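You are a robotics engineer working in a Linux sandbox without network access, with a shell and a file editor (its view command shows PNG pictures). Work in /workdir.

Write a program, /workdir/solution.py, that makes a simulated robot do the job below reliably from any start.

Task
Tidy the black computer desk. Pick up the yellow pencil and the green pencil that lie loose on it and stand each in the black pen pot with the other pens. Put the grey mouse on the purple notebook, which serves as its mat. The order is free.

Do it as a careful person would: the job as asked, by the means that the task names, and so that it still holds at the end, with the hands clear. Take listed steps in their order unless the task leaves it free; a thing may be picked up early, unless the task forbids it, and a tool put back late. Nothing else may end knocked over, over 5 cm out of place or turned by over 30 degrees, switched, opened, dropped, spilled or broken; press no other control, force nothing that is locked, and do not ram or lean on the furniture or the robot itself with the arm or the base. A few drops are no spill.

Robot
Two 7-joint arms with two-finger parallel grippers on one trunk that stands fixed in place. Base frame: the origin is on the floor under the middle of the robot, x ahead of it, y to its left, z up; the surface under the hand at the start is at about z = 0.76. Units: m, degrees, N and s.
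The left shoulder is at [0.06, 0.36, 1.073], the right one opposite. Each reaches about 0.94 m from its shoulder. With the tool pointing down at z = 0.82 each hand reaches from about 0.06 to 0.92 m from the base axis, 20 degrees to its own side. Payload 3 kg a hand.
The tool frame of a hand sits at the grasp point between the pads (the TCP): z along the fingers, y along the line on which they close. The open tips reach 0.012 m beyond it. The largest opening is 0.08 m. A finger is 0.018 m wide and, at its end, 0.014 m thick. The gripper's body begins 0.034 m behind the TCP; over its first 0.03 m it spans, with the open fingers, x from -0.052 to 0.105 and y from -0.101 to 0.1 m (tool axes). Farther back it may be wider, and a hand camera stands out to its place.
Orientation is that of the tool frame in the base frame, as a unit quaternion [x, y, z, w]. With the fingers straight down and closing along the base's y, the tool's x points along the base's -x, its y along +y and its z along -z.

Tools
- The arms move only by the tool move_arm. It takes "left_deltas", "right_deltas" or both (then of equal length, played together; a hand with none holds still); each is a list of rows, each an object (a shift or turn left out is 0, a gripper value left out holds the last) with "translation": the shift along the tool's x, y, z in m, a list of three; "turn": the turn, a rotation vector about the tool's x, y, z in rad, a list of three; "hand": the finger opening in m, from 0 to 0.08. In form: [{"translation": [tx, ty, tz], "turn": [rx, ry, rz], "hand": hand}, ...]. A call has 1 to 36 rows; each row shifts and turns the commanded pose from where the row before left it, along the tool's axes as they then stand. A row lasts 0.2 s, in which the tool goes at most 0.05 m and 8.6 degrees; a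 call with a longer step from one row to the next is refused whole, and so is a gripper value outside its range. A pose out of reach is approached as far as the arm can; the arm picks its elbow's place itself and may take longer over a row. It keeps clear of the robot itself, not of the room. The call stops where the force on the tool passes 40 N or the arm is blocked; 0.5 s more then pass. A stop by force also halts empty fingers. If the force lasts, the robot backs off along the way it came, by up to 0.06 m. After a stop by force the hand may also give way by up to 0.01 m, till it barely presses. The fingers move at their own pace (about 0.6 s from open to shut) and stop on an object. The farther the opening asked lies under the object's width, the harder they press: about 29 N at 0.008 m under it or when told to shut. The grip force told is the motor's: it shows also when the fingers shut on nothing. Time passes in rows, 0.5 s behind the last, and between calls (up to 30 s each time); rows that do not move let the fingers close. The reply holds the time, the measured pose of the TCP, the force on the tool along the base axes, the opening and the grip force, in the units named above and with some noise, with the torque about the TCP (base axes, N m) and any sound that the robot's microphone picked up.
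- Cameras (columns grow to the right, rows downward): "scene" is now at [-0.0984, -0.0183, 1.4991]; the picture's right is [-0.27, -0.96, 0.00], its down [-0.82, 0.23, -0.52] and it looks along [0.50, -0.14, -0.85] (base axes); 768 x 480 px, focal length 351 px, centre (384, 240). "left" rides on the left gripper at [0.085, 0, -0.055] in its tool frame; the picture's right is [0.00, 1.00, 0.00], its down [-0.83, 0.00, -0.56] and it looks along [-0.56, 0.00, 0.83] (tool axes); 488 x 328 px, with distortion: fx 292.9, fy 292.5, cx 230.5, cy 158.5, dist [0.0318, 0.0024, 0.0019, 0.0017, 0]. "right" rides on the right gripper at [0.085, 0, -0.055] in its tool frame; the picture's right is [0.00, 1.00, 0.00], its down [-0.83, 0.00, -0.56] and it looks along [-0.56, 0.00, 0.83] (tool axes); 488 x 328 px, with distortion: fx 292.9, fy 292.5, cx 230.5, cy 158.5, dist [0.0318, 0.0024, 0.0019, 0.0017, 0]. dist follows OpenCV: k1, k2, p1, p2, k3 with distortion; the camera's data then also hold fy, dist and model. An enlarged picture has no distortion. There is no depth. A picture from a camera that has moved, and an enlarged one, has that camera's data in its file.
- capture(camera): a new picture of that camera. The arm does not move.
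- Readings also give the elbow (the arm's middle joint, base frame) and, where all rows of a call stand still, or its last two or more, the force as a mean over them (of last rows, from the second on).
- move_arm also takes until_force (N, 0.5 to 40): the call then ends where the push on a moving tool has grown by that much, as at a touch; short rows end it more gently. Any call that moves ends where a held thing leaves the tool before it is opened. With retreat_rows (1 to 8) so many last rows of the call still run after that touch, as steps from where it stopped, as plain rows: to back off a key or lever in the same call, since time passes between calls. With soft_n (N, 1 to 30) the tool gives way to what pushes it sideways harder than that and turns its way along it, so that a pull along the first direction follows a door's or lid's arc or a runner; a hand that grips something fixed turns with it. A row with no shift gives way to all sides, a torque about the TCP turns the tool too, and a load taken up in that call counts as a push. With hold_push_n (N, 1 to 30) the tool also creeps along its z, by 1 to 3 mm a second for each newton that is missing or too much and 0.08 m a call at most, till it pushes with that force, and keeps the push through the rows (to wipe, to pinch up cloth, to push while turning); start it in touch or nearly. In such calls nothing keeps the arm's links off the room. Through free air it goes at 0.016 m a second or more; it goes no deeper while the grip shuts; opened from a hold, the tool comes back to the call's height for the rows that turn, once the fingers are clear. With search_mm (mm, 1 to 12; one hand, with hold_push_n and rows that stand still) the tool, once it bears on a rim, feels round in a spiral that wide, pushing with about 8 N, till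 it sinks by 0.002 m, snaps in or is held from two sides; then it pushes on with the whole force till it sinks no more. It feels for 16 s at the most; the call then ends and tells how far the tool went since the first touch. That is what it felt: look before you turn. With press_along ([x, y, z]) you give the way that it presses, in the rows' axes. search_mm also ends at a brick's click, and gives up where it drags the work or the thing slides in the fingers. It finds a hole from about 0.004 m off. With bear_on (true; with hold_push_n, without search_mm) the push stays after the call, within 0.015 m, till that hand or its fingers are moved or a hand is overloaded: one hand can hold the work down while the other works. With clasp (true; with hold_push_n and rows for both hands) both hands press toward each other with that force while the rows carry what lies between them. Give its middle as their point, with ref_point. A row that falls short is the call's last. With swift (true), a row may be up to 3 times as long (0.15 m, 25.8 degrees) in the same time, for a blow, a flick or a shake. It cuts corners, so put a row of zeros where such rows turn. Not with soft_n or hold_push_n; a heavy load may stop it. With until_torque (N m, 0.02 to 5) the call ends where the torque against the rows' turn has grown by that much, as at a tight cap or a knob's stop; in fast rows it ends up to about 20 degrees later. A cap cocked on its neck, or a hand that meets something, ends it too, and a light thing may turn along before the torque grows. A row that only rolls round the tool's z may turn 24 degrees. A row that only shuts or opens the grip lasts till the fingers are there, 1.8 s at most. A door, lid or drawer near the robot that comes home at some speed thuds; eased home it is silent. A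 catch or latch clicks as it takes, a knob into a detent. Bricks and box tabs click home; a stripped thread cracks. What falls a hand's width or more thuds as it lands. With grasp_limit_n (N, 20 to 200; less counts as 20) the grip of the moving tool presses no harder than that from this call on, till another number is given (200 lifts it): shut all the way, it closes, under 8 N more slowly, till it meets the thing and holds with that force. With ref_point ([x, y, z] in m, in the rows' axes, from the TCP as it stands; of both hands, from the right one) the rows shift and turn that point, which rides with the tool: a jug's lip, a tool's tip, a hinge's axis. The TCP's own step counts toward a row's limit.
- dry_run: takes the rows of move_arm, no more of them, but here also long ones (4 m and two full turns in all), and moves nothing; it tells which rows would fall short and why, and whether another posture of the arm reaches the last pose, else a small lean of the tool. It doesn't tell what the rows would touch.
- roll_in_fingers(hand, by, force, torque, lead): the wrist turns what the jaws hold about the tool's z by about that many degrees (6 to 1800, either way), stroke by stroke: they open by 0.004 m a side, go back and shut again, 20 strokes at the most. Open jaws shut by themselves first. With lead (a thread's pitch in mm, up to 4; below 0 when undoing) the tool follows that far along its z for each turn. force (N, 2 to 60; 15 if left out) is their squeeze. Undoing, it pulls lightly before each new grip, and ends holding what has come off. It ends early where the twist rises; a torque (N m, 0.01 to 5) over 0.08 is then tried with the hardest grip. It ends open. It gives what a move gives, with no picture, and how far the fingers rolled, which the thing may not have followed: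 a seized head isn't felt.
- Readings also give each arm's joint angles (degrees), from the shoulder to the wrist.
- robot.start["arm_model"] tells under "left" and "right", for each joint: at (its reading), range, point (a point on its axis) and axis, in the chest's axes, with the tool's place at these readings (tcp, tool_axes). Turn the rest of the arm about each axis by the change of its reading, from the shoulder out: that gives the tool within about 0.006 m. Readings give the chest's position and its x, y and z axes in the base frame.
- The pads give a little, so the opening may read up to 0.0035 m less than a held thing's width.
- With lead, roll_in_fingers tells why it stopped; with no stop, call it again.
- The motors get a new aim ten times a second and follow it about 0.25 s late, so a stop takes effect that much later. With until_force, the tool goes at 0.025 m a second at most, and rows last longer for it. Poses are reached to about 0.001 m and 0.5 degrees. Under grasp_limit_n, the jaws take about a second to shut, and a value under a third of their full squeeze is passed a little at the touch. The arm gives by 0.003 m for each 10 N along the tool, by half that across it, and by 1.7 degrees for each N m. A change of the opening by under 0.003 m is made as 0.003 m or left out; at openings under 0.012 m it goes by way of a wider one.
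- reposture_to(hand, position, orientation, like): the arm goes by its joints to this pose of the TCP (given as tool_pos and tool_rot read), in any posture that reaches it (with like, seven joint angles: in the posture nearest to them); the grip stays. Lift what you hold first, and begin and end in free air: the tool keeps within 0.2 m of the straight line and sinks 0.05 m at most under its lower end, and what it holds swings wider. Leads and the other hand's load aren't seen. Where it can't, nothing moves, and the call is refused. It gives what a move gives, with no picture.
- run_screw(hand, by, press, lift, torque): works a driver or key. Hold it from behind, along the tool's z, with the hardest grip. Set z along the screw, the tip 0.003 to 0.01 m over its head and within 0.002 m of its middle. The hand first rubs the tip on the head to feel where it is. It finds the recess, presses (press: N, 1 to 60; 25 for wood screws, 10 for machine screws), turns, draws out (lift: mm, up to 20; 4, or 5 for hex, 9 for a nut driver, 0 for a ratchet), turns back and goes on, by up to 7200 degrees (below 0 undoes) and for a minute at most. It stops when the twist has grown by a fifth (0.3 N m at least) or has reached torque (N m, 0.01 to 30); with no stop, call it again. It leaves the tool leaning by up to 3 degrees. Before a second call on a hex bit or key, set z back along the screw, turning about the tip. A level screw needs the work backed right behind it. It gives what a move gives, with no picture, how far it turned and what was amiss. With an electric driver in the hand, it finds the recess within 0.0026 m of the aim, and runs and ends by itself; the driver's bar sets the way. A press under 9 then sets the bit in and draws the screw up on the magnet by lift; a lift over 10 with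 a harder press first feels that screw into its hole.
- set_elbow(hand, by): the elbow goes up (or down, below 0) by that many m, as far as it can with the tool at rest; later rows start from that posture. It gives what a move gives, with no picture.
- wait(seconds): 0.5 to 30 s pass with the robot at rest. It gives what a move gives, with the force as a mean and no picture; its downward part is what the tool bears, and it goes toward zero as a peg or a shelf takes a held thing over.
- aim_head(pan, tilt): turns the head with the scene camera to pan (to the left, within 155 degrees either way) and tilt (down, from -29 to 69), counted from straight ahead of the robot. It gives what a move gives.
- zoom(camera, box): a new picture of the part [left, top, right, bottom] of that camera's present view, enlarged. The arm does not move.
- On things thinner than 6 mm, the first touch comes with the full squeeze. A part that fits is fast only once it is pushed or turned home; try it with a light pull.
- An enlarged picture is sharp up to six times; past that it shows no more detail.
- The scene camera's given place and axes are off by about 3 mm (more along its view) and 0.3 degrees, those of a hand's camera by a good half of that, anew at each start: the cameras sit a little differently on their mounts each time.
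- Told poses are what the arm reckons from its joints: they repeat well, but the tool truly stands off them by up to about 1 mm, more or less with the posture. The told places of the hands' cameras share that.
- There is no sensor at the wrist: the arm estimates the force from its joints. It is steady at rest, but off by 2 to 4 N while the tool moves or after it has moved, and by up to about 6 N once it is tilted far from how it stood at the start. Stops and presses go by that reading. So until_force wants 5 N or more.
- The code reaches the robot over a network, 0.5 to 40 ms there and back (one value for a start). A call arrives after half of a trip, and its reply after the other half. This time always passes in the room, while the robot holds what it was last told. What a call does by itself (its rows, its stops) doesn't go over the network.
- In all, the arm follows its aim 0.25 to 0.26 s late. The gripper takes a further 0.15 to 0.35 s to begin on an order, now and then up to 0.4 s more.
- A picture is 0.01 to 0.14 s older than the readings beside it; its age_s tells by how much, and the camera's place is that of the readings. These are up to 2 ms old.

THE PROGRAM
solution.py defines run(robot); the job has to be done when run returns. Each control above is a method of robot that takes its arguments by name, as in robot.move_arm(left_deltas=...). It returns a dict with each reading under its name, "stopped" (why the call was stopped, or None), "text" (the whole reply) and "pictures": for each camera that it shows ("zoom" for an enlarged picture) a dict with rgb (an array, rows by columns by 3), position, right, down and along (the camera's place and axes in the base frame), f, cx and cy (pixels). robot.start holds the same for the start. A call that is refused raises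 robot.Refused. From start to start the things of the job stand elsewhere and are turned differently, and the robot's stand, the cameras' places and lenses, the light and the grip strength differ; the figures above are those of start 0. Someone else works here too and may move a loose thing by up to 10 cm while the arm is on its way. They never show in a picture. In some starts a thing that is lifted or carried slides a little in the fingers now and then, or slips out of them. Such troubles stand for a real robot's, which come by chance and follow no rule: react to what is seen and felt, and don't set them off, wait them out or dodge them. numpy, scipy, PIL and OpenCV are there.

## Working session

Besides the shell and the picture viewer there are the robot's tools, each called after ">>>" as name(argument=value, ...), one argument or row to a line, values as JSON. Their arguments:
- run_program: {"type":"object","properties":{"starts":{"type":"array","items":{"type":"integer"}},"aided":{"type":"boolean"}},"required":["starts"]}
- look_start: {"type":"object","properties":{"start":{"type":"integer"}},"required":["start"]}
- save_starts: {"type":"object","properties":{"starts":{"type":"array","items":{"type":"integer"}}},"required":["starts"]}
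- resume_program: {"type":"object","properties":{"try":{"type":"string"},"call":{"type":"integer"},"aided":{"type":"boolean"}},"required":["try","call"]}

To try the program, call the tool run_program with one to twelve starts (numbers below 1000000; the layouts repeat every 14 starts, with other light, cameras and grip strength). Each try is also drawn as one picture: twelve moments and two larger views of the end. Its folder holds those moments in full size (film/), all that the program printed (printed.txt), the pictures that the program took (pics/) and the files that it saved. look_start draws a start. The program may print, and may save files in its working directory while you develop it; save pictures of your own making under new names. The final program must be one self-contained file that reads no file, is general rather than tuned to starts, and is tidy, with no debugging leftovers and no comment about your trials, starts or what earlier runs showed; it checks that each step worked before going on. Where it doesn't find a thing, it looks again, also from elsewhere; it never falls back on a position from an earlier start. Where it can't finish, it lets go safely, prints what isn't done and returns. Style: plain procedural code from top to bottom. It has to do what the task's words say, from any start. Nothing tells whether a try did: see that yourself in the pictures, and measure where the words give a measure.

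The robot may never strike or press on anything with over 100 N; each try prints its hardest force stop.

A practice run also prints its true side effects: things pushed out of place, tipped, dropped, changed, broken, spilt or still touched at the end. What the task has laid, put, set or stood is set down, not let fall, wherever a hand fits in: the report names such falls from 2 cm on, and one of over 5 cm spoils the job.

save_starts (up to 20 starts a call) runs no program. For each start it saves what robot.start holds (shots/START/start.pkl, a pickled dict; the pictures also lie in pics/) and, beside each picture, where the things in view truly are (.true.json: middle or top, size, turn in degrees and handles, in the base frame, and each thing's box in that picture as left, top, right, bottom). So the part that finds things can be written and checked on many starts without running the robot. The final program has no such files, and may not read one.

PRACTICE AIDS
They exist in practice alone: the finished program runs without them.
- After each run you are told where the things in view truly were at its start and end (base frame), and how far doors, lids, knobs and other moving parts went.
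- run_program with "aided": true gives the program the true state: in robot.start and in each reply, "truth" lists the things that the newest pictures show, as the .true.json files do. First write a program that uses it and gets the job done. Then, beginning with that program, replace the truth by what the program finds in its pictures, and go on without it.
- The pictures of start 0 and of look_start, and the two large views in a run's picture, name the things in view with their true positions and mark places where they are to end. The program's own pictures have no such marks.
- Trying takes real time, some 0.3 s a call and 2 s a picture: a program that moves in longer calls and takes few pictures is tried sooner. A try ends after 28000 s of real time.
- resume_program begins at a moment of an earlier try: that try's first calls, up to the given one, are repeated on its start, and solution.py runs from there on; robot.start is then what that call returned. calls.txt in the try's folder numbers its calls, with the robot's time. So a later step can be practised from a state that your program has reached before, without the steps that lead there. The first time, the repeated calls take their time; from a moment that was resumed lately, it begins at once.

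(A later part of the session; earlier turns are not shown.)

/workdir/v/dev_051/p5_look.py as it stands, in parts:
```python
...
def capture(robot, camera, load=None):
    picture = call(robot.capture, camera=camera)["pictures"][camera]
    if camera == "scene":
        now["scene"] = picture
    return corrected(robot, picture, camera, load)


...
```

>>> resume_program(
  try="051_start150",
  call=310,
)

```text
start 150: the program ran to its end; ended at 498 s after 0 calls; force stops 0; side effects: mouse on the floor; mouse was dropped, not set down; computer mouse was let fall 121 cm into its place; picture: runs/063_start150/film.png
truly, at the start (base frame, m): pencil middle [0.375, -0.2, 0.764], turned -90.0 degrees; pen pot middle [0.609, -0.28, 0.809], turned -16.0 degrees; pencil middle [0.538, 0.197, 0.764], turned 23.0 degrees; computer mouse middle [0.634, -0.479, 0.779], turned 116.0 degrees; notebook middle [0.812, 0.098, 0.766], turned 90.0 degrees; pen middle [0.617, -0.307, 0.835], turned 104.0 degrees; pen middle [0.603, -0.253, 0.835], turned -80.0 degrees; pen middle [0.636, -0.288, 0.835], turned 166.0 degrees; marker pen middle [0.594, -0.273, 0.831], turned 91.0 degrees; keyboard middle [0.48, -0.15, 0.773], turned -90.0 degrees
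truly, at the end (base frame, m): pencil middle [0.597, -0.289, 0.835], turned 30.0 degrees; pen pot middle [0.609, -0.28, 0.809], turned -16.0 degrees; pencil middle [0.6, -0.311, 0.849], turned 101.0 degrees; computer mouse middle [0.356, 0.394, 0.019], turned -69.0 degrees; notebook middle [0.812, 0.098, 0.766], turned 90.0 degrees; keyboard middle [0.48, -0.15, 0.773], turned -90.0 degrees; pen middle [0.603, -0.252, 0.835], turned -80.0 degrees; marker pen middle [0.594, -0.273, 0.831], turned 91.0 degrees; pen middle [0.637, -0.288, 0.835], turned 172.0 degrees
{'time': 498.2, 'stopped': None, 'left_width': 0.0, 'left_tool_pos': [0.6042, 0.145, 0.8]}
```

>>> resume_program(
  try="051_start150",
  call=338,
)

```text
start 150: the program ran to its end; ended at 553 s after 0 calls; force stops 0; side effects: mouse on the floor; mouse was dropped, not set down; computer mouse was let fall 121 cm into its place; picture: runs/064_start150/film.png
truly, at the start (base frame, m): pencil middle [0.375, -0.2, 0.764], turned -90.0 degrees; pen pot middle [0.609, -0.28, 0.809], turned -16.0 degrees; pencil middle [0.538, 0.197, 0.764], turned 23.0 degrees; computer mouse middle [0.634, -0.479, 0.779], turned 116.0 degrees; notebook middle [0.812, 0.098, 0.766], turned 90.0 degrees; pen middle [0.617, -0.307, 0.835], turned 104.0 degrees; pen middle [0.603, -0.253, 0.835], turned -80.0 degrees; pen middle [0.636, -0.288, 0.835], turned 166.0 degrees; marker pen middle [0.594, -0.273, 0.831], turned 91.0 degrees; keyboard middle [0.48, -0.15, 0.773], turned -90.0 degrees
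truly, at the end (base frame, m): pencil middle [0.597, -0.289, 0.835], turned 30.0 degrees; pen pot middle [0.609, -0.28, 0.809], turned -16.0 degrees; pencil middle [0.6, -0.311, 0.849], turned 101.0 degrees; computer mouse middle [0.356, 0.394, 0.019], turned -69.0 degrees; notebook middle [0.812, 0.098, 0.766], turned 90.0 degrees; keyboard middle [0.48, -0.15, 0.773], turned -90.0 degrees; pen middle [0.603, -0.252, 0.835], turned -80.0 degrees; pen middle [0.637, -0.288, 0.835], turned 172.0 degrees; marker pen middle [0.594, -0.273, 0.831], turned 91.0 degrees; pen middle [0.617, -0.307, 0.834], turned 104.0 degrees
{'time': 552.8, 'stopped': None, 'left_width': 0.0, 'left_tool_pos': [0.7594, 0.1115, 0.8157]}
```

```bash
cd /workdir; cp v/final_051.py solution.py; cmp solution.py runs/051_start150/solution.py && python3 -m py_compile solution.py && echo "final program in place: $(wc -l < solution.py) lines"
```

```text
final program in place: 1970 lines
```

```bash
cd /workdir; python3 - <<'E'
import glob,os
from PIL import Image, ImageDraw
P=[p for p in sorted(glob.glob('runs/051_start150/pics/*.png')) if int(os.path.basename(p)[:3])>=285]
print(len(P),[os.path.basename(p) for p in P])
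P=P[:30]
W=Image.new('RGB',(6*320,5*215))
for i,p in enumerate(P):
    im=Image.open(p).convert('RGB').resize((320,215)); ImageDraw.Draw(im).text((4,4),os.path.basename(p),fill=(255,255,0)); W.paste(im,(i%6*320,i//6*215))
W.save('pics_150.png')
E
sed -n 255,345p runs/051_start150/calls.txt | awk '{printf "%s:%s@%s ", $1, substr($4,1,4), $2}'
```

```text
22 ['292_left.png', '295_left.png', '298_left.png', '312_left.png', '339_left.png', '343_left.png', '346_left.png', '365_left.png', '368_left.png', '371_left.png', '401_left.png', '404_left.png', '407_left.png', '415_left.png', '416_zoom.png', '423_left.png', '439_left.png', '442_left.png', '445_left.png', '452_left.png', '453_zoom.png', '460_left.png']
255:move@384.3 256:repo@386.4 257:capt@386.4 258:repo@389.0 259:move@390.5 260:capt@390.5 261:move@393.5 262:move@395.5 263:move@397.0 264:repo@401.6 265:repo@402.5 266:repo@403.7 267:wait@405.7 268:repo@408.3 269:repo@410.1 270:move@415.7 271:repo@418.2 272:repo@419.8 273:capt@419.8 274:repo@424.4 275:repo@426.1 276:repo@427.8 277:move@430.3 278:move@433.4 279:move@434.9 280:move@441.5 281:move@442.8 282:move@444.5 283:move@446.2 284:repo@447.5 285:repo@448.4 286:repo@449.5 287:repo@450.7 288:repo@451.8 289:repo@452.9 290:repo@468.9 291:repo@469.9 292:repo@471.0 293:repo@472.2 294:repo@473.4 295:repo@474.7 296:repo@476.1 297:capt@476.1 298:move@477.3 299:repo@479.2 300:repo@480.9 301:capt@480.9 302:repo@483.3 303:move@484.7 304:capt@484.7 305:move@487.9 306:move@489.4 307:move@490.9 308:repo@496.9 309:repo@497.8 310:repo@499.1 311:wait@501.1 312:repo@503.1 313:repo@504.9 314:repo@521.0 315:repo@522.7 316:repo@523.9 317:repo@525.0 318:repo@526.1 319:repo@527.3 320:repo@528.7 321:capt@528.7 322:move@530.5 323:repo@532.7 324:capt@532.8 325:repo@535.4 326:move@536.7 327:capt@536.7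 328:move@539.9 329:move@541.4 330:move@542.9 331:repo@547.6 332:repo@548.5 333:repo@549.4 334:repo@550.3 335:repo@551.2 336:repo@552.2 337:repo@553.1 338:repo@554.2 339:wait@556.2 340:repo@557.7 341:repo@559.0 342:repo@560.8 343:repo@562.6 344:repo@563.8 345:repo@564.9 
```

View /workdir/pics_150.png

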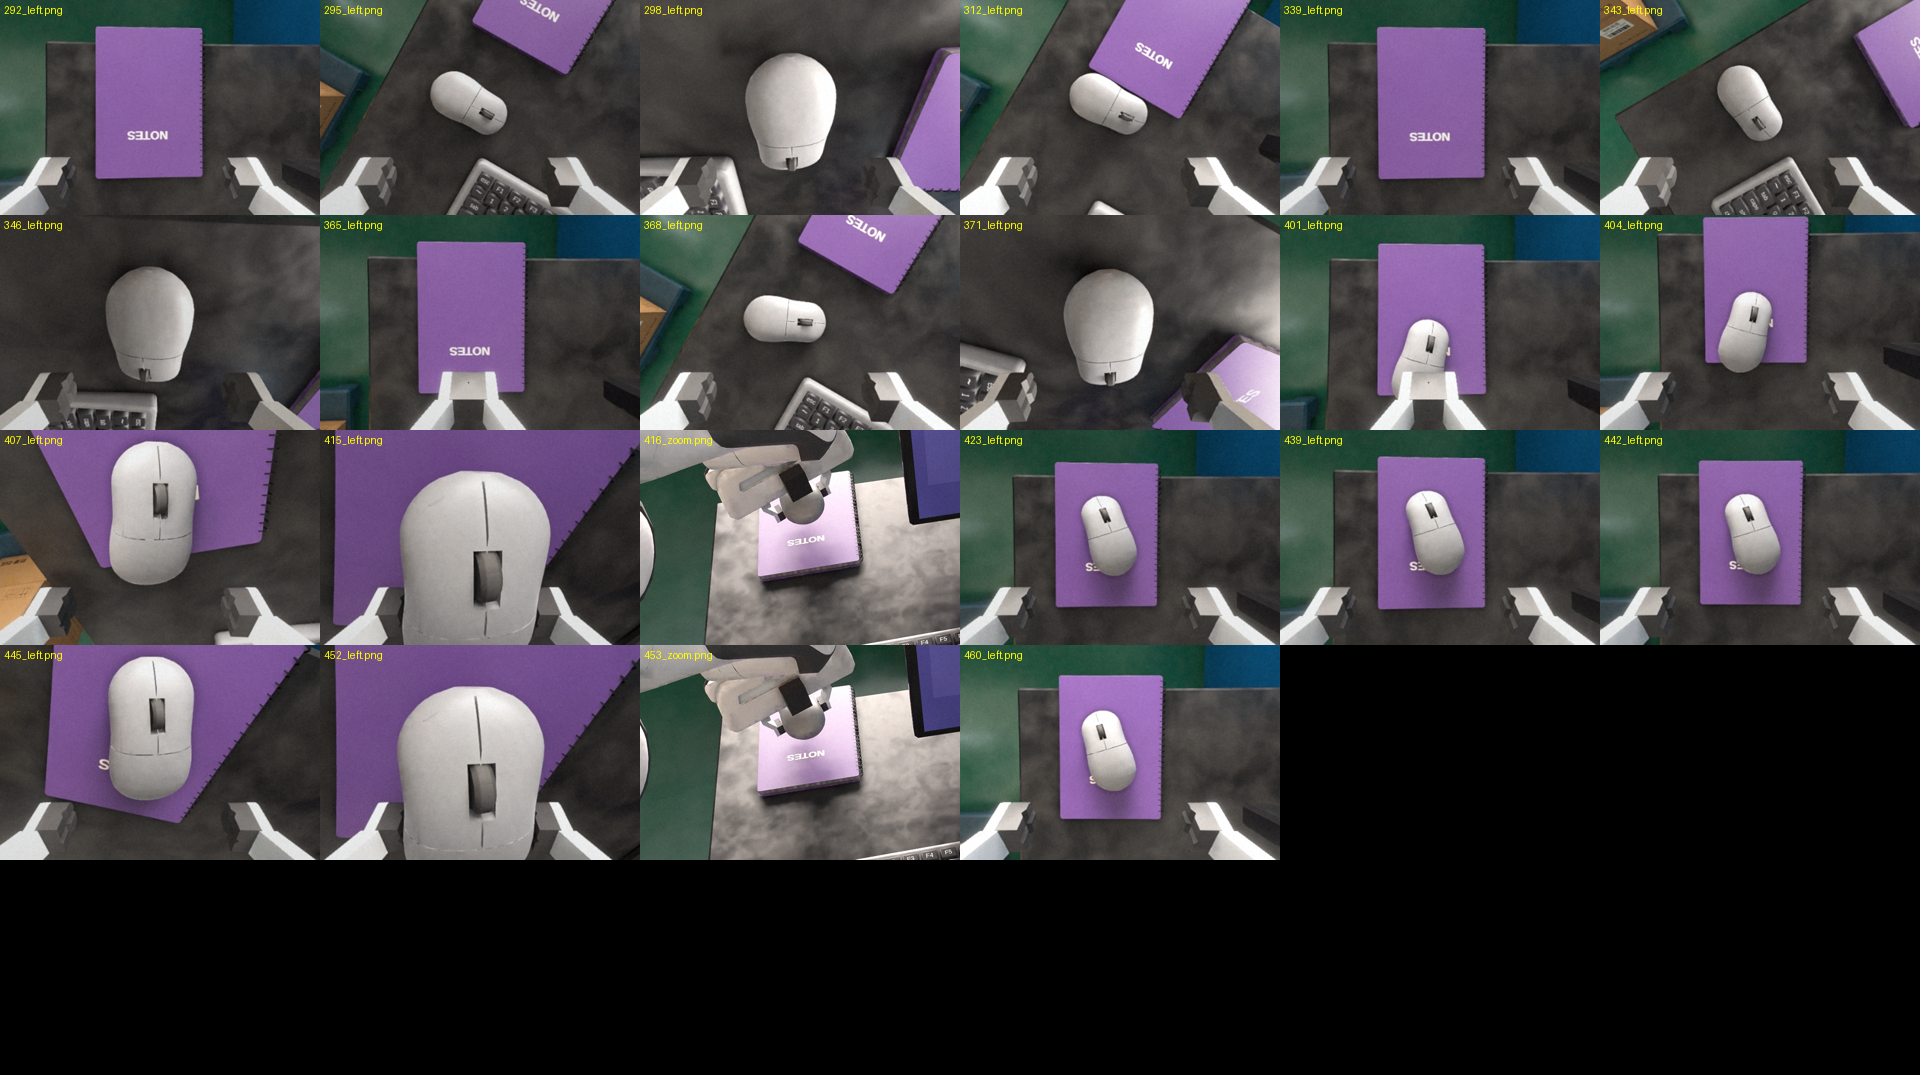

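View /workdir/runs/063_start150/film.png

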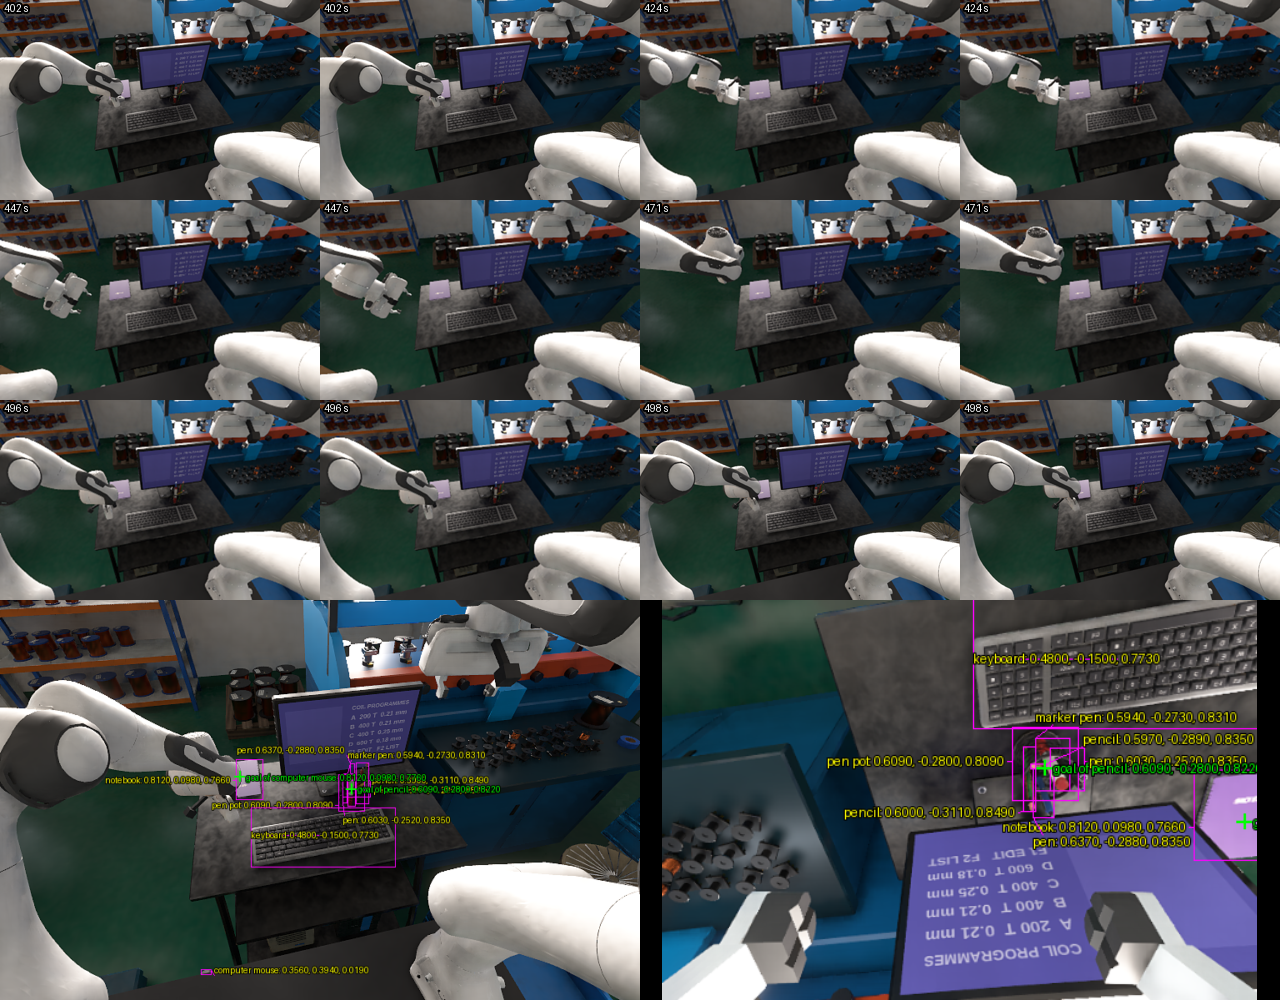

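```bash
cd /workdir; sed -n 1780,1935p solution.py
```

```text
    """Chains for grasps across the mouse, each with a further cost for the way on from it."""
    mouse = world["mouse"]
    yaw, along, tilt = grid(*grips).T
    rotations = turn(UP, mouse["yaw"] + yaw) @ turn([0, 1, 0], tilt) @ FINGERS_DOWN
    points = hand_points(WIDE_OPEN)
    hanging = np.max(-rotations[:, 2] @ points[points[:, 2] < -0.03].T, 1)
    height = np.maximum(0.017 + 0.003 * (np.abs(tilt) + mouse.get("askew", 0)), hanging + 0.004)
    places, back = out_of(mouse, np.c_[along, 0 * along, height]), -0.06 * rotations[..., 2]
    chains = stack(places, rotations, None, [back + 0.05 * UP, back])[:2]
    gap = np.minimum(hand_gap(*chains, points, ("mouse",)).min(1), height - hanging - 0.005)
    fits = hand_distance(places, rotations, WIDE_OPEN, out_of(mouse, mouse_shell())).min(1) > 0.002
    bites = np.abs(along + 0.004) + 0.06 * np.abs(np.sin(yaw)) < 0.045
    costs = 2 * np.abs(tilt) + 60 * np.abs(along + 0.012) + 5 * np.abs(np.sin(yaw)) + 5 * shortfall(gap, 0.015)
    return *chains, np.where(fits & bites & (gap > -0.002), costs + onward, np.inf)


def mouse_is_free():
    """Whether either arm can get a firm grip on the mouse."""
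    return any(postures_for(side, mouse_grasps(), ("mouse", "other arm")) for side in SIDES)


def mouse_load(side, place, rotation):
    """The load that a hand has once it shuts on the mouse at this pose."""
    mouse = world["mouse"]
    axes = rotation.T @ turn(UP, mouse["yaw"]) @ turn([1, 0, 0], RIGHTING_ROLL * mouse.get("askew", 0))
    return {"name": "mouse", "side": side, "width": SIZE["mouse"][1], "axes": axes, "up": axes[:, 2],
            "points": (out_of(mouse, mouse_shell()[::2]) - place) @ rotation, "foot": (mouse["at"] - place) @ rotation}


def pick_mouse(robot, side, onward):
    """Pick the mouse up, after a last look from close by. Returns the load, or None."""
    set_fingers(robot, side, WIDE_OPEN)
    doubted = []
    for _ in range(4):
        if not locate(robot, side, "mouse"):
            return None
        places, rotations, _ = chains = mouse_grasps(onward=onward)
        grasp = go_to(robot, side, chains, skip=("mouse",))
        if grasp is None:
            return None
        place, rotation = places[grasp, -1], rotations[grasp, -1]
        glide(robot, side, [(places[grasp, 1], rotation)], 0.015)
        if mouse_still_there(capture(robot, side)) or any(norm(middle_of("mouse") - at) < 0.008 for at in doubted):
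            glide(robot, side, [(place, rotation)], 0.005, until_force=8)
            if norm(tool(side)[0] - place) < 0.008:
                load = mouse_load(side, *tool(side))
                return load if take_up(robot, side, load, WIDE_OPEN) else None
        doubted.append(middle_of("mouse"))
        glide(robot, side, [(places[grasp, 1], rotation), (places[grasp, 0], rotation)])
    return None


def drawings(side):
    """Chains that pinch whatever the fingers can get of the mouse, and draw it over the desk into the open."""
    mouse, skip = world["mouse"], ("mouse",)
    shifts, shares = disc(0.16, 0.02), np.linspace(0.25, 1, 4)[:, None]
    passing = out_of(mouse, mouse_shell()) + (shares * shifts[:, None])[:, :, None]
    ends = mouse["at"] + shifts
    costs = 20 * shortfall(thing_gap(ends + 0.1 * UP, skip), 0.13)
    costs += 5 * shortfall(thing_gap(passing, skip).min((1, 2)), 0.008)
    costs += 10 * norm(shifts) + reach_cost(side, ends) + 100 * ~on_desk(passing[:, -1], -0.015).all(1)
    places, rotations, grips = mouse_grasps(ANY_GRIPS)
    grip, way = grid(np.argsort(grips)[:150], np.argsort(costs)[:16]).T
    places = np.concatenate([places[grip], places[grip, -1:] + shares * shifts[way, None] + 0.001 * UP], 1)
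    rotations = np.repeat(rotations[grip, :1], places.shape[1], 1)
    gap = hand_gap(places[:, 3:], rotations[:, 3:], hand_points(WIDE_OPEN), skip).min(1)
    costs = grips[grip] + costs[way] + 3 * shortfall(gap, 0.015) + rng.uniform(0, 1, len(grips))[grip]
    return places, rotations, np.where(gap > 0, costs, np.inf)


def draw_out(robot):
    """Draw the mouse out from where no firm grip fits round it."""
    side = min(nearest_side(middle_of("mouse")), key=lambda arm: least_cost(arm, drawings(arm), ("mouse", "other arm")))
    set_fingers(robot, side, WIDE_OPEN)
    if not locate(robot, side, "mouse") or mouse_is_free():
        return
    places, rotations, _ = chains = drawings(side)
    way = go_to(robot, side, chains, skip=("mouse",))
    if way is None:
        return
    (above, before, place), end, rotation = places[way, :3], places[way, -1], rotations[way, 0]
    if not glide(robot, side, [(before, rotation)], 0.005, until_force=8):
        glide(robot, side, [(place, rotation)], 0.005, until_force=8)
        load = mouse_load(side, *tool(side))
        set_fingers(robot, side, 0)
        if holds(side, load):
            shift(robot, side, end - place, 0.005, until_force=12)
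            note_left(load)
        set_fingers(robot, side, WIDE_OPEN)
        shift(robot, side, before - place, 0.01)
    shift(robot, side, above - before, 0.01)


def margins(poses):
    """How far the mouse lies inside the notebook's edges, at these poses in the notebook's frame."""
    return -box_distance(posed(poses, mouse_shell())[..., :2], SIZE["notebook"][:2] / 2).max(-1)


def on_notebook(load):
    """Placings that leave the mouse wholly on the notebook, best in its middle."""
    notebook = world["notebook"]
    poses = grid(np.linspace(-0.06, 0.06, 7), np.linspace(-0.036, 0.036, 5), np.arange(18) * np.pi / 9)
    poses = poses[margins(poses) > 0.006]
    feet = out_of(notebook, np.c_[poses[:, :2], np.full(len(poses), SIZE["notebook"][2])])
    costs = 50 * norm(poses[:, :2]) + 3 * shortfall(margins(poses), 0.04) + 20 * shortfall(margins(poses), 0.012)
    return placings(load, feet, notebook["yaw"] + poses[:, 2], costs, ("notebook",))


def put_on_notebook(robot, load):
    """Carry the mouse over the notebook, see that this is still there, and set it down. Returns whether it did."""
    for _ in range(3):
        if go_to(robot, load["side"], on_notebook(load), load, ("mouse", "notebook")) is None:
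            break
        before = world["notebook"]
        pictures = capture(robot, load["side"], load), enlarge(robot, "scene", surroundings(before["at"], 0.24), load)
        world["notebook"] = find_notebook(*pictures, guess=before)
        if world["notebook"] is before:
            set_down(robot, load)
            return True
    return False


def mouse_plan(surcharge):
    """The arm to take the mouse up, each grasp's further cost, the cost of a second trip, and the best arm for that."""
    places, rotations, _ = chains = mouse_grasps()
    skip = ("mouse", "other arm")
    _, along, tilt = grid(*FIRM_GRIPS).T
    ends = [on_notebook(mouse_load(None, place, rotation)) for place, rotation in zip(places[:, -1], rotations[:, -1])]
    puts = {side: [postures_for(side, end, skip + ("notebook",))[:40] for end in ends] for side in SIDES}
    trip = surcharge + 6 * tilt ** 2 + 60 * np.abs(along - along[0])
    relay, finisher = min((np.min(trip + [ways[0][0] if ways else 100 for ways in puts[side]]), side) for side in SIDES)
    plans = []
    for side in SIDES:
        onward = np.full(len(places), float(relay))
        for _, grasp, q in postures_for(side, chains, skip)[::-1]:
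            onward[grasp] = min([relay] + [cost + np.abs(goal - q).max() / 80 for cost, _, goal in puts[side][grasp]])
        plans.append((least_cost(side, mouse_grasps(onward=onward), skip), side, onward))
    return *min(plans)[1:], relay, finisher


def tidy_mouse(robot, tries):
    """One try at putting the mouse on the notebook or, the more readily in early tries, within easier reach of it."""
    if not all(thing in world or search(robot, thing) for thing in ("mouse", "notebook")):
        return
    rest_both(robot)
    if not mouse_is_free():
        draw_out(robot)
        return
    side, onward, relay, finisher = mouse_plan(4 + tries)
    if onward.min() < relay and not locate(robot, side, "notebook"):
        return
    load = pick_mouse(robot, side, onward)
    if not load:
        return
    if least_cost(side, on_notebook(load), ("mouse", "notebook")) < relay + 2 and put_on_notebook(robot, load):
        picture = locate(robot, side, "mouse")
```

```bash
cd /workdir; cat > solution.py <<'E'
def run(robot):
    print({k: robot.start.get(k) for k in ("time", "stopped", "left_width", "left_grip_force", "left_force", "left_tool_pos", "left_tool_rot")})
    robot.capture(camera="left")
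E
```

```text
(no output)
```

>>> resume_program(
  try="051_start150",
  call=273,
)

```text
start 150: the program ran to its end; ended at 417 s after 1 calls; force stops 0; side effects: mouse on the floor; mouse was dropped, not set down; picture: runs/065_start150/film.png
truly, at the start (base frame, m): pencil middle [0.375, -0.2, 0.764], turned -90.0 degrees; pen pot middle [0.609, -0.28, 0.809], turned -16.0 degrees; pencil middle [0.538, 0.197, 0.764], turned 23.0 degrees; computer mouse middle [0.634, -0.479, 0.779], turned 116.0 degrees; notebook middle [0.812, 0.098, 0.766], turned 90.0 degrees; pen middle [0.617, -0.307, 0.835], turned 104.0 degrees; pen middle [0.603, -0.253, 0.835], turned -80.0 degrees; pen middle [0.636, -0.288, 0.835], turned 166.0 degrees; marker pen middle [0.594, -0.273, 0.831], turned 91.0 degrees; keyboard middle [0.48, -0.15, 0.773], turned -90.0 degrees
truly, at the end (base frame, m): pencil middle [0.597, -0.289, 0.835], turned 30.0 degrees; pen pot middle [0.609, -0.28, 0.809], turned -16.0 degrees; pencil middle [0.6, -0.311, 0.849], turned 101.0 degrees; computer mouse middle [0.41, 0.606, 0.019], turned -115.0 degrees; notebook middle [0.812, 0.098, 0.766], turned 90.0 degrees; keyboard middle [0.48, -0.15, 0.773], turned -90.0 degrees; pen middle [0.603, -0.252, 0.835], turned -80.0 degrees; marker pen middle [0.594, -0.273, 0.831], turned 91.0 degrees; pen middle [0.637, -0.288, 0.835], turned 172.0 degrees; pen middle [0.617, -0.307, 0.834], turned 104.0 degrees
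{'time': 416.8, 'stopped': None, 'left_width': 0.08, 'left_grip_force': 0.1, 'left_force': [0.4, -0.1, -0.5], 'left_tool_pos': [0.6446, 0.1102, 0.9477], 'left_tool_rot': [0.924, 0.257, 0.278, -0.054]}
```

>>> resume_program(
  try="051_start150",
  call=279,
)

```text
start 150: the program ran to its end; ended at 432 s after 1 calls; force stops 0; side effects: mouse on the floor; notebook is still touched; mouse was dropped, not set down; picture: runs/066_start150/film.png
truly, at the start (base frame, m): pencil middle [0.375, -0.2, 0.764], turned -90.0 degrees; pen pot middle [0.609, -0.28, 0.809], turned -16.0 degrees; pencil middle [0.538, 0.197, 0.764], turned 23.0 degrees; computer mouse middle [0.634, -0.479, 0.779], turned 116.0 degrees; notebook middle [0.812, 0.098, 0.766], turned 90.0 degrees; pen middle [0.617, -0.307, 0.835], turned 104.0 degrees; pen middle [0.603, -0.253, 0.835], turned -80.0 degrees; pen middle [0.636, -0.288, 0.835], turned 166.0 degrees; marker pen middle [0.594, -0.273, 0.831], turned 91.0 degrees; keyboard middle [0.48, -0.15, 0.773], turned -90.0 degrees
truly, at the end (base frame, m): pencil middle [0.597, -0.289, 0.835], turned 30.0 degrees; pen pot middle [0.609, -0.28, 0.809], turned -16.0 degrees; pencil middle [0.6, -0.311, 0.849], turned 101.0 degrees; computer mouse middle [0.41, 0.606, 0.019], turned -115.0 degrees; notebook middle [0.788, 0.1, 0.766], turned 92.0 degrees; keyboard middle [0.48, -0.15, 0.773], turned -90.0 degrees; pen middle [0.603, -0.252, 0.835], turned -80.0 degrees; marker pen middle [0.594, -0.273, 0.831], turned 91.0 degrees; pen middle [0.637, -0.288, 0.835], turned 172.0 degrees
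{'time': 432.5, 'stopped': None, 'left_width': 0.0, 'left_grip_force': 21.1, 'left_force': [-4.2, -0.7, 3.0], 'left_tool_pos': [0.6748, 0.14, 0.7871], 'left_tool_rot': [0.637, -0.604, 0.349, 0.327]}
```

>>> resume_program(
  try="051_start150",
  call=283,
)

```text
start 150: the program ran to its end; ended at 444 s after 1 calls; force stops 0; side effects: mouse on the floor; notebook was pushed out of place; mouse was dropped, not set down; picture: runs/067_start150/film.png
truly, at the start (base frame, m): pencil middle [0.375, -0.2, 0.764], turned -90.0 degrees; pen pot middle [0.609, -0.28, 0.809], turned -16.0 degrees; pencil middle [0.538, 0.197, 0.764], turned 23.0 degrees; computer mouse middle [0.634, -0.479, 0.779], turned 116.0 degrees; notebook middle [0.812, 0.098, 0.766], turned 90.0 degrees; pen middle [0.617, -0.307, 0.835], turned 104.0 degrees; pen middle [0.603, -0.253, 0.835], turned -80.0 degrees; pen middle [0.636, -0.288, 0.835], turned 166.0 degrees; marker pen middle [0.594, -0.273, 0.831], turned 91.0 degrees; keyboard middle [0.48, -0.15, 0.773], turned -90.0 degrees
truly, at the end (base frame, m): pencil middle [0.597, -0.289, 0.835], turned 30.0 degrees; pen pot middle [0.609, -0.28, 0.809], turned -16.0 degrees; pencil middle [0.6, -0.311, 0.849], turned 101.0 degrees; computer mouse middle [0.41, 0.606, 0.019], turned -115.0 degrees; notebook middle [0.744, 0.113, 0.766], turned 93.0 degrees; keyboard middle [0.48, -0.15, 0.773], turned -90.0 degrees
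{'time': 444.1, 'stopped': None, 'left_width': 0.08, 'left_grip_force': 0.1, 'left_force': [-4.2, -1.1, 0.0], 'left_tool_pos': [0.5308, 0.2304, 0.8708], 'left_tool_rot': [0.638, -0.604, 0.348, 0.327]}
```

```bash
cd /workdir; cp v/final_051.py solution.py; cmp solution.py runs/051_start150/solution.py && echo restored; ls -d runs/06[5-7]*/pics/*
```

```text
restored
runs/065_start150/pics/315_left.json
runs/065_start150/pics/315_left.png
runs/065_start150/pics/316_left.json
runs/065_start150/pics/316_left.png
runs/066_start150/pics/324_left.json
runs/066_start150/pics/324_left.png
runs/067_start150/pics/329_left.json
runs/067_start150/pics/329_left.png
```

```bash
cd /workdir; cat > solution.py <<'E'
def run(robot):
    print({k: robot.start.get(k) for k in ("time", "stopped", "left_width", "left_grip_force", "left_tool_pos")})
E
```

```text
(no output)
```

>>> resume_program(
  try="051_start150",
  call=269,
)

```text
start 150: the program ran to its end; ended at 409 s after 0 calls; force stops 0; side effects: mouse is still touched; picture: runs/068_start150/film.png
truly, at the start (base frame, m): pencil middle [0.375, -0.2, 0.764], turned -90.0 degrees; pen pot middle [0.609, -0.28, 0.809], turned -16.0 degrees; pencil middle [0.538, 0.197, 0.764], turned 23.0 degrees; computer mouse middle [0.634, -0.479, 0.779], turned 116.0 degrees; notebook middle [0.812, 0.098, 0.766], turned 90.0 degrees; pen middle [0.617, -0.307, 0.835], turned 104.0 degrees; pen middle [0.603, -0.253, 0.835], turned -80.0 degrees; pen middle [0.636, -0.288, 0.835], turned 166.0 degrees; marker pen middle [0.594, -0.273, 0.831], turned 91.0 degrees; keyboard middle [0.48, -0.15, 0.773], turned -90.0 degrees
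truly, at the end (base frame, m): pencil middle [0.597, -0.289, 0.835], turned 30.0 degrees; pen pot middle [0.609, -0.28, 0.809], turned -16.0 degrees; pencil middle [0.6, -0.311, 0.849], turned 101.0 degrees; computer mouse middle [0.398, 0.411, 1.262], turned -82.0 degrees; notebook middle [0.812, 0.098, 0.766], turned 90.0 degrees
{'time': 409.1, 'stopped': None, 'left_width': 0.0619, 'left_grip_force': 28.3, 'left_tool_pos': [0.3866, 0.409, 1.263]}
```

```bash
cd /workdir; cp v/final_051.py solution.py; cmp solution.py runs/051_start150/solution.py && echo restored; grep -n -A8 "^def holds" solution.py
```

```text
restored
528:def holds(side, load):
529-    return now[side + "_width"] > 0.4 * load["width"]
530-
531-
532-def go_to(robot, side, chains, load=None, skip=()):
533-    """Bring the tool to the first pose of the best chain that can be run. Returns that chain's number, or None."""
534-    goals = []
535-    for way in postures_for(side, chains, skip):
536-        if len(goals) < 6 and all(np.abs(way[2] - other[2]).max() > 25 for other in goals):
```

View /workdir/runs/065_start150/film.png

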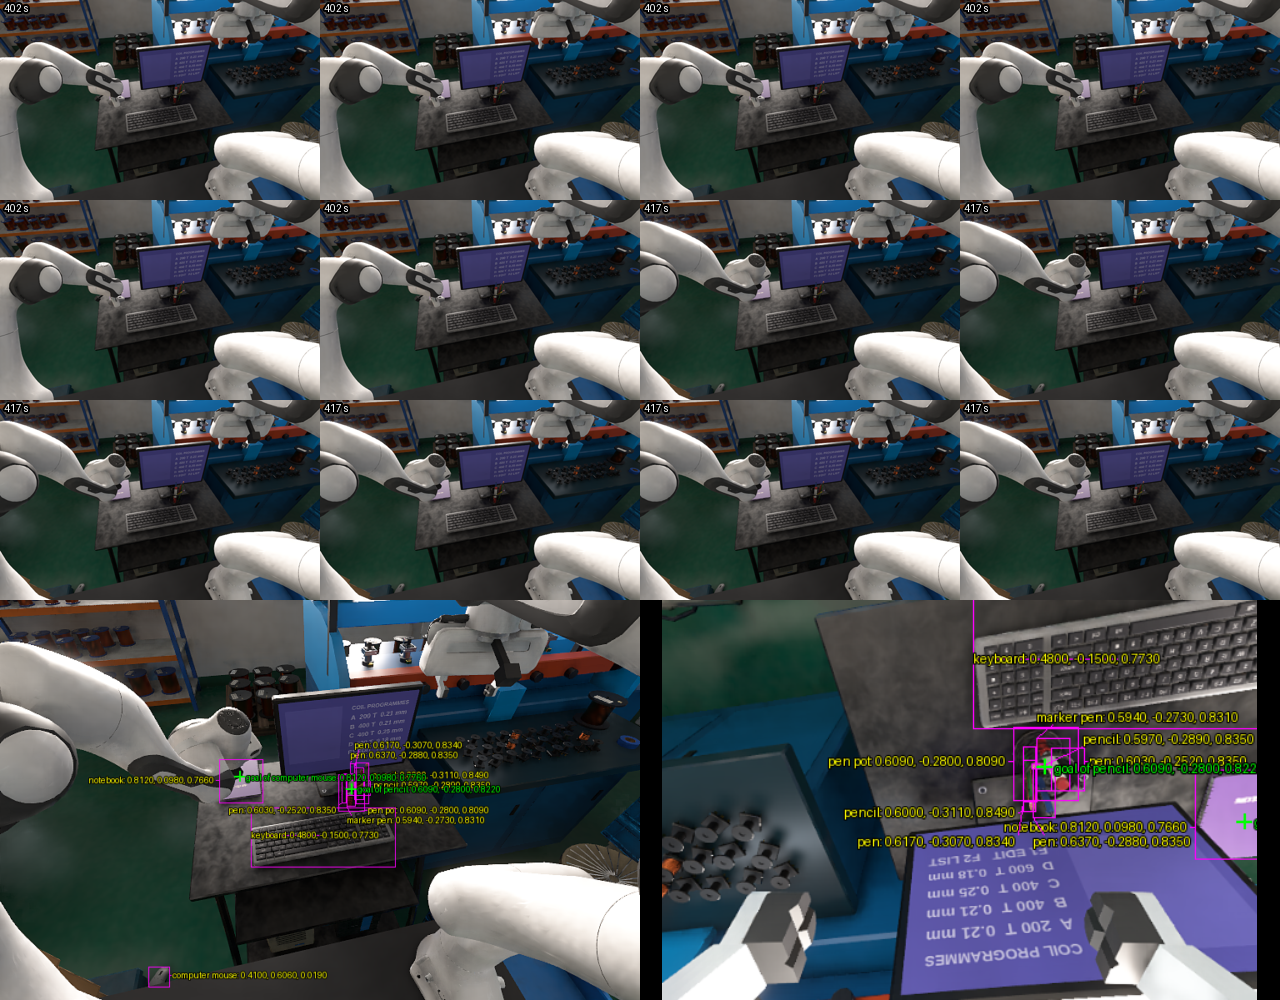

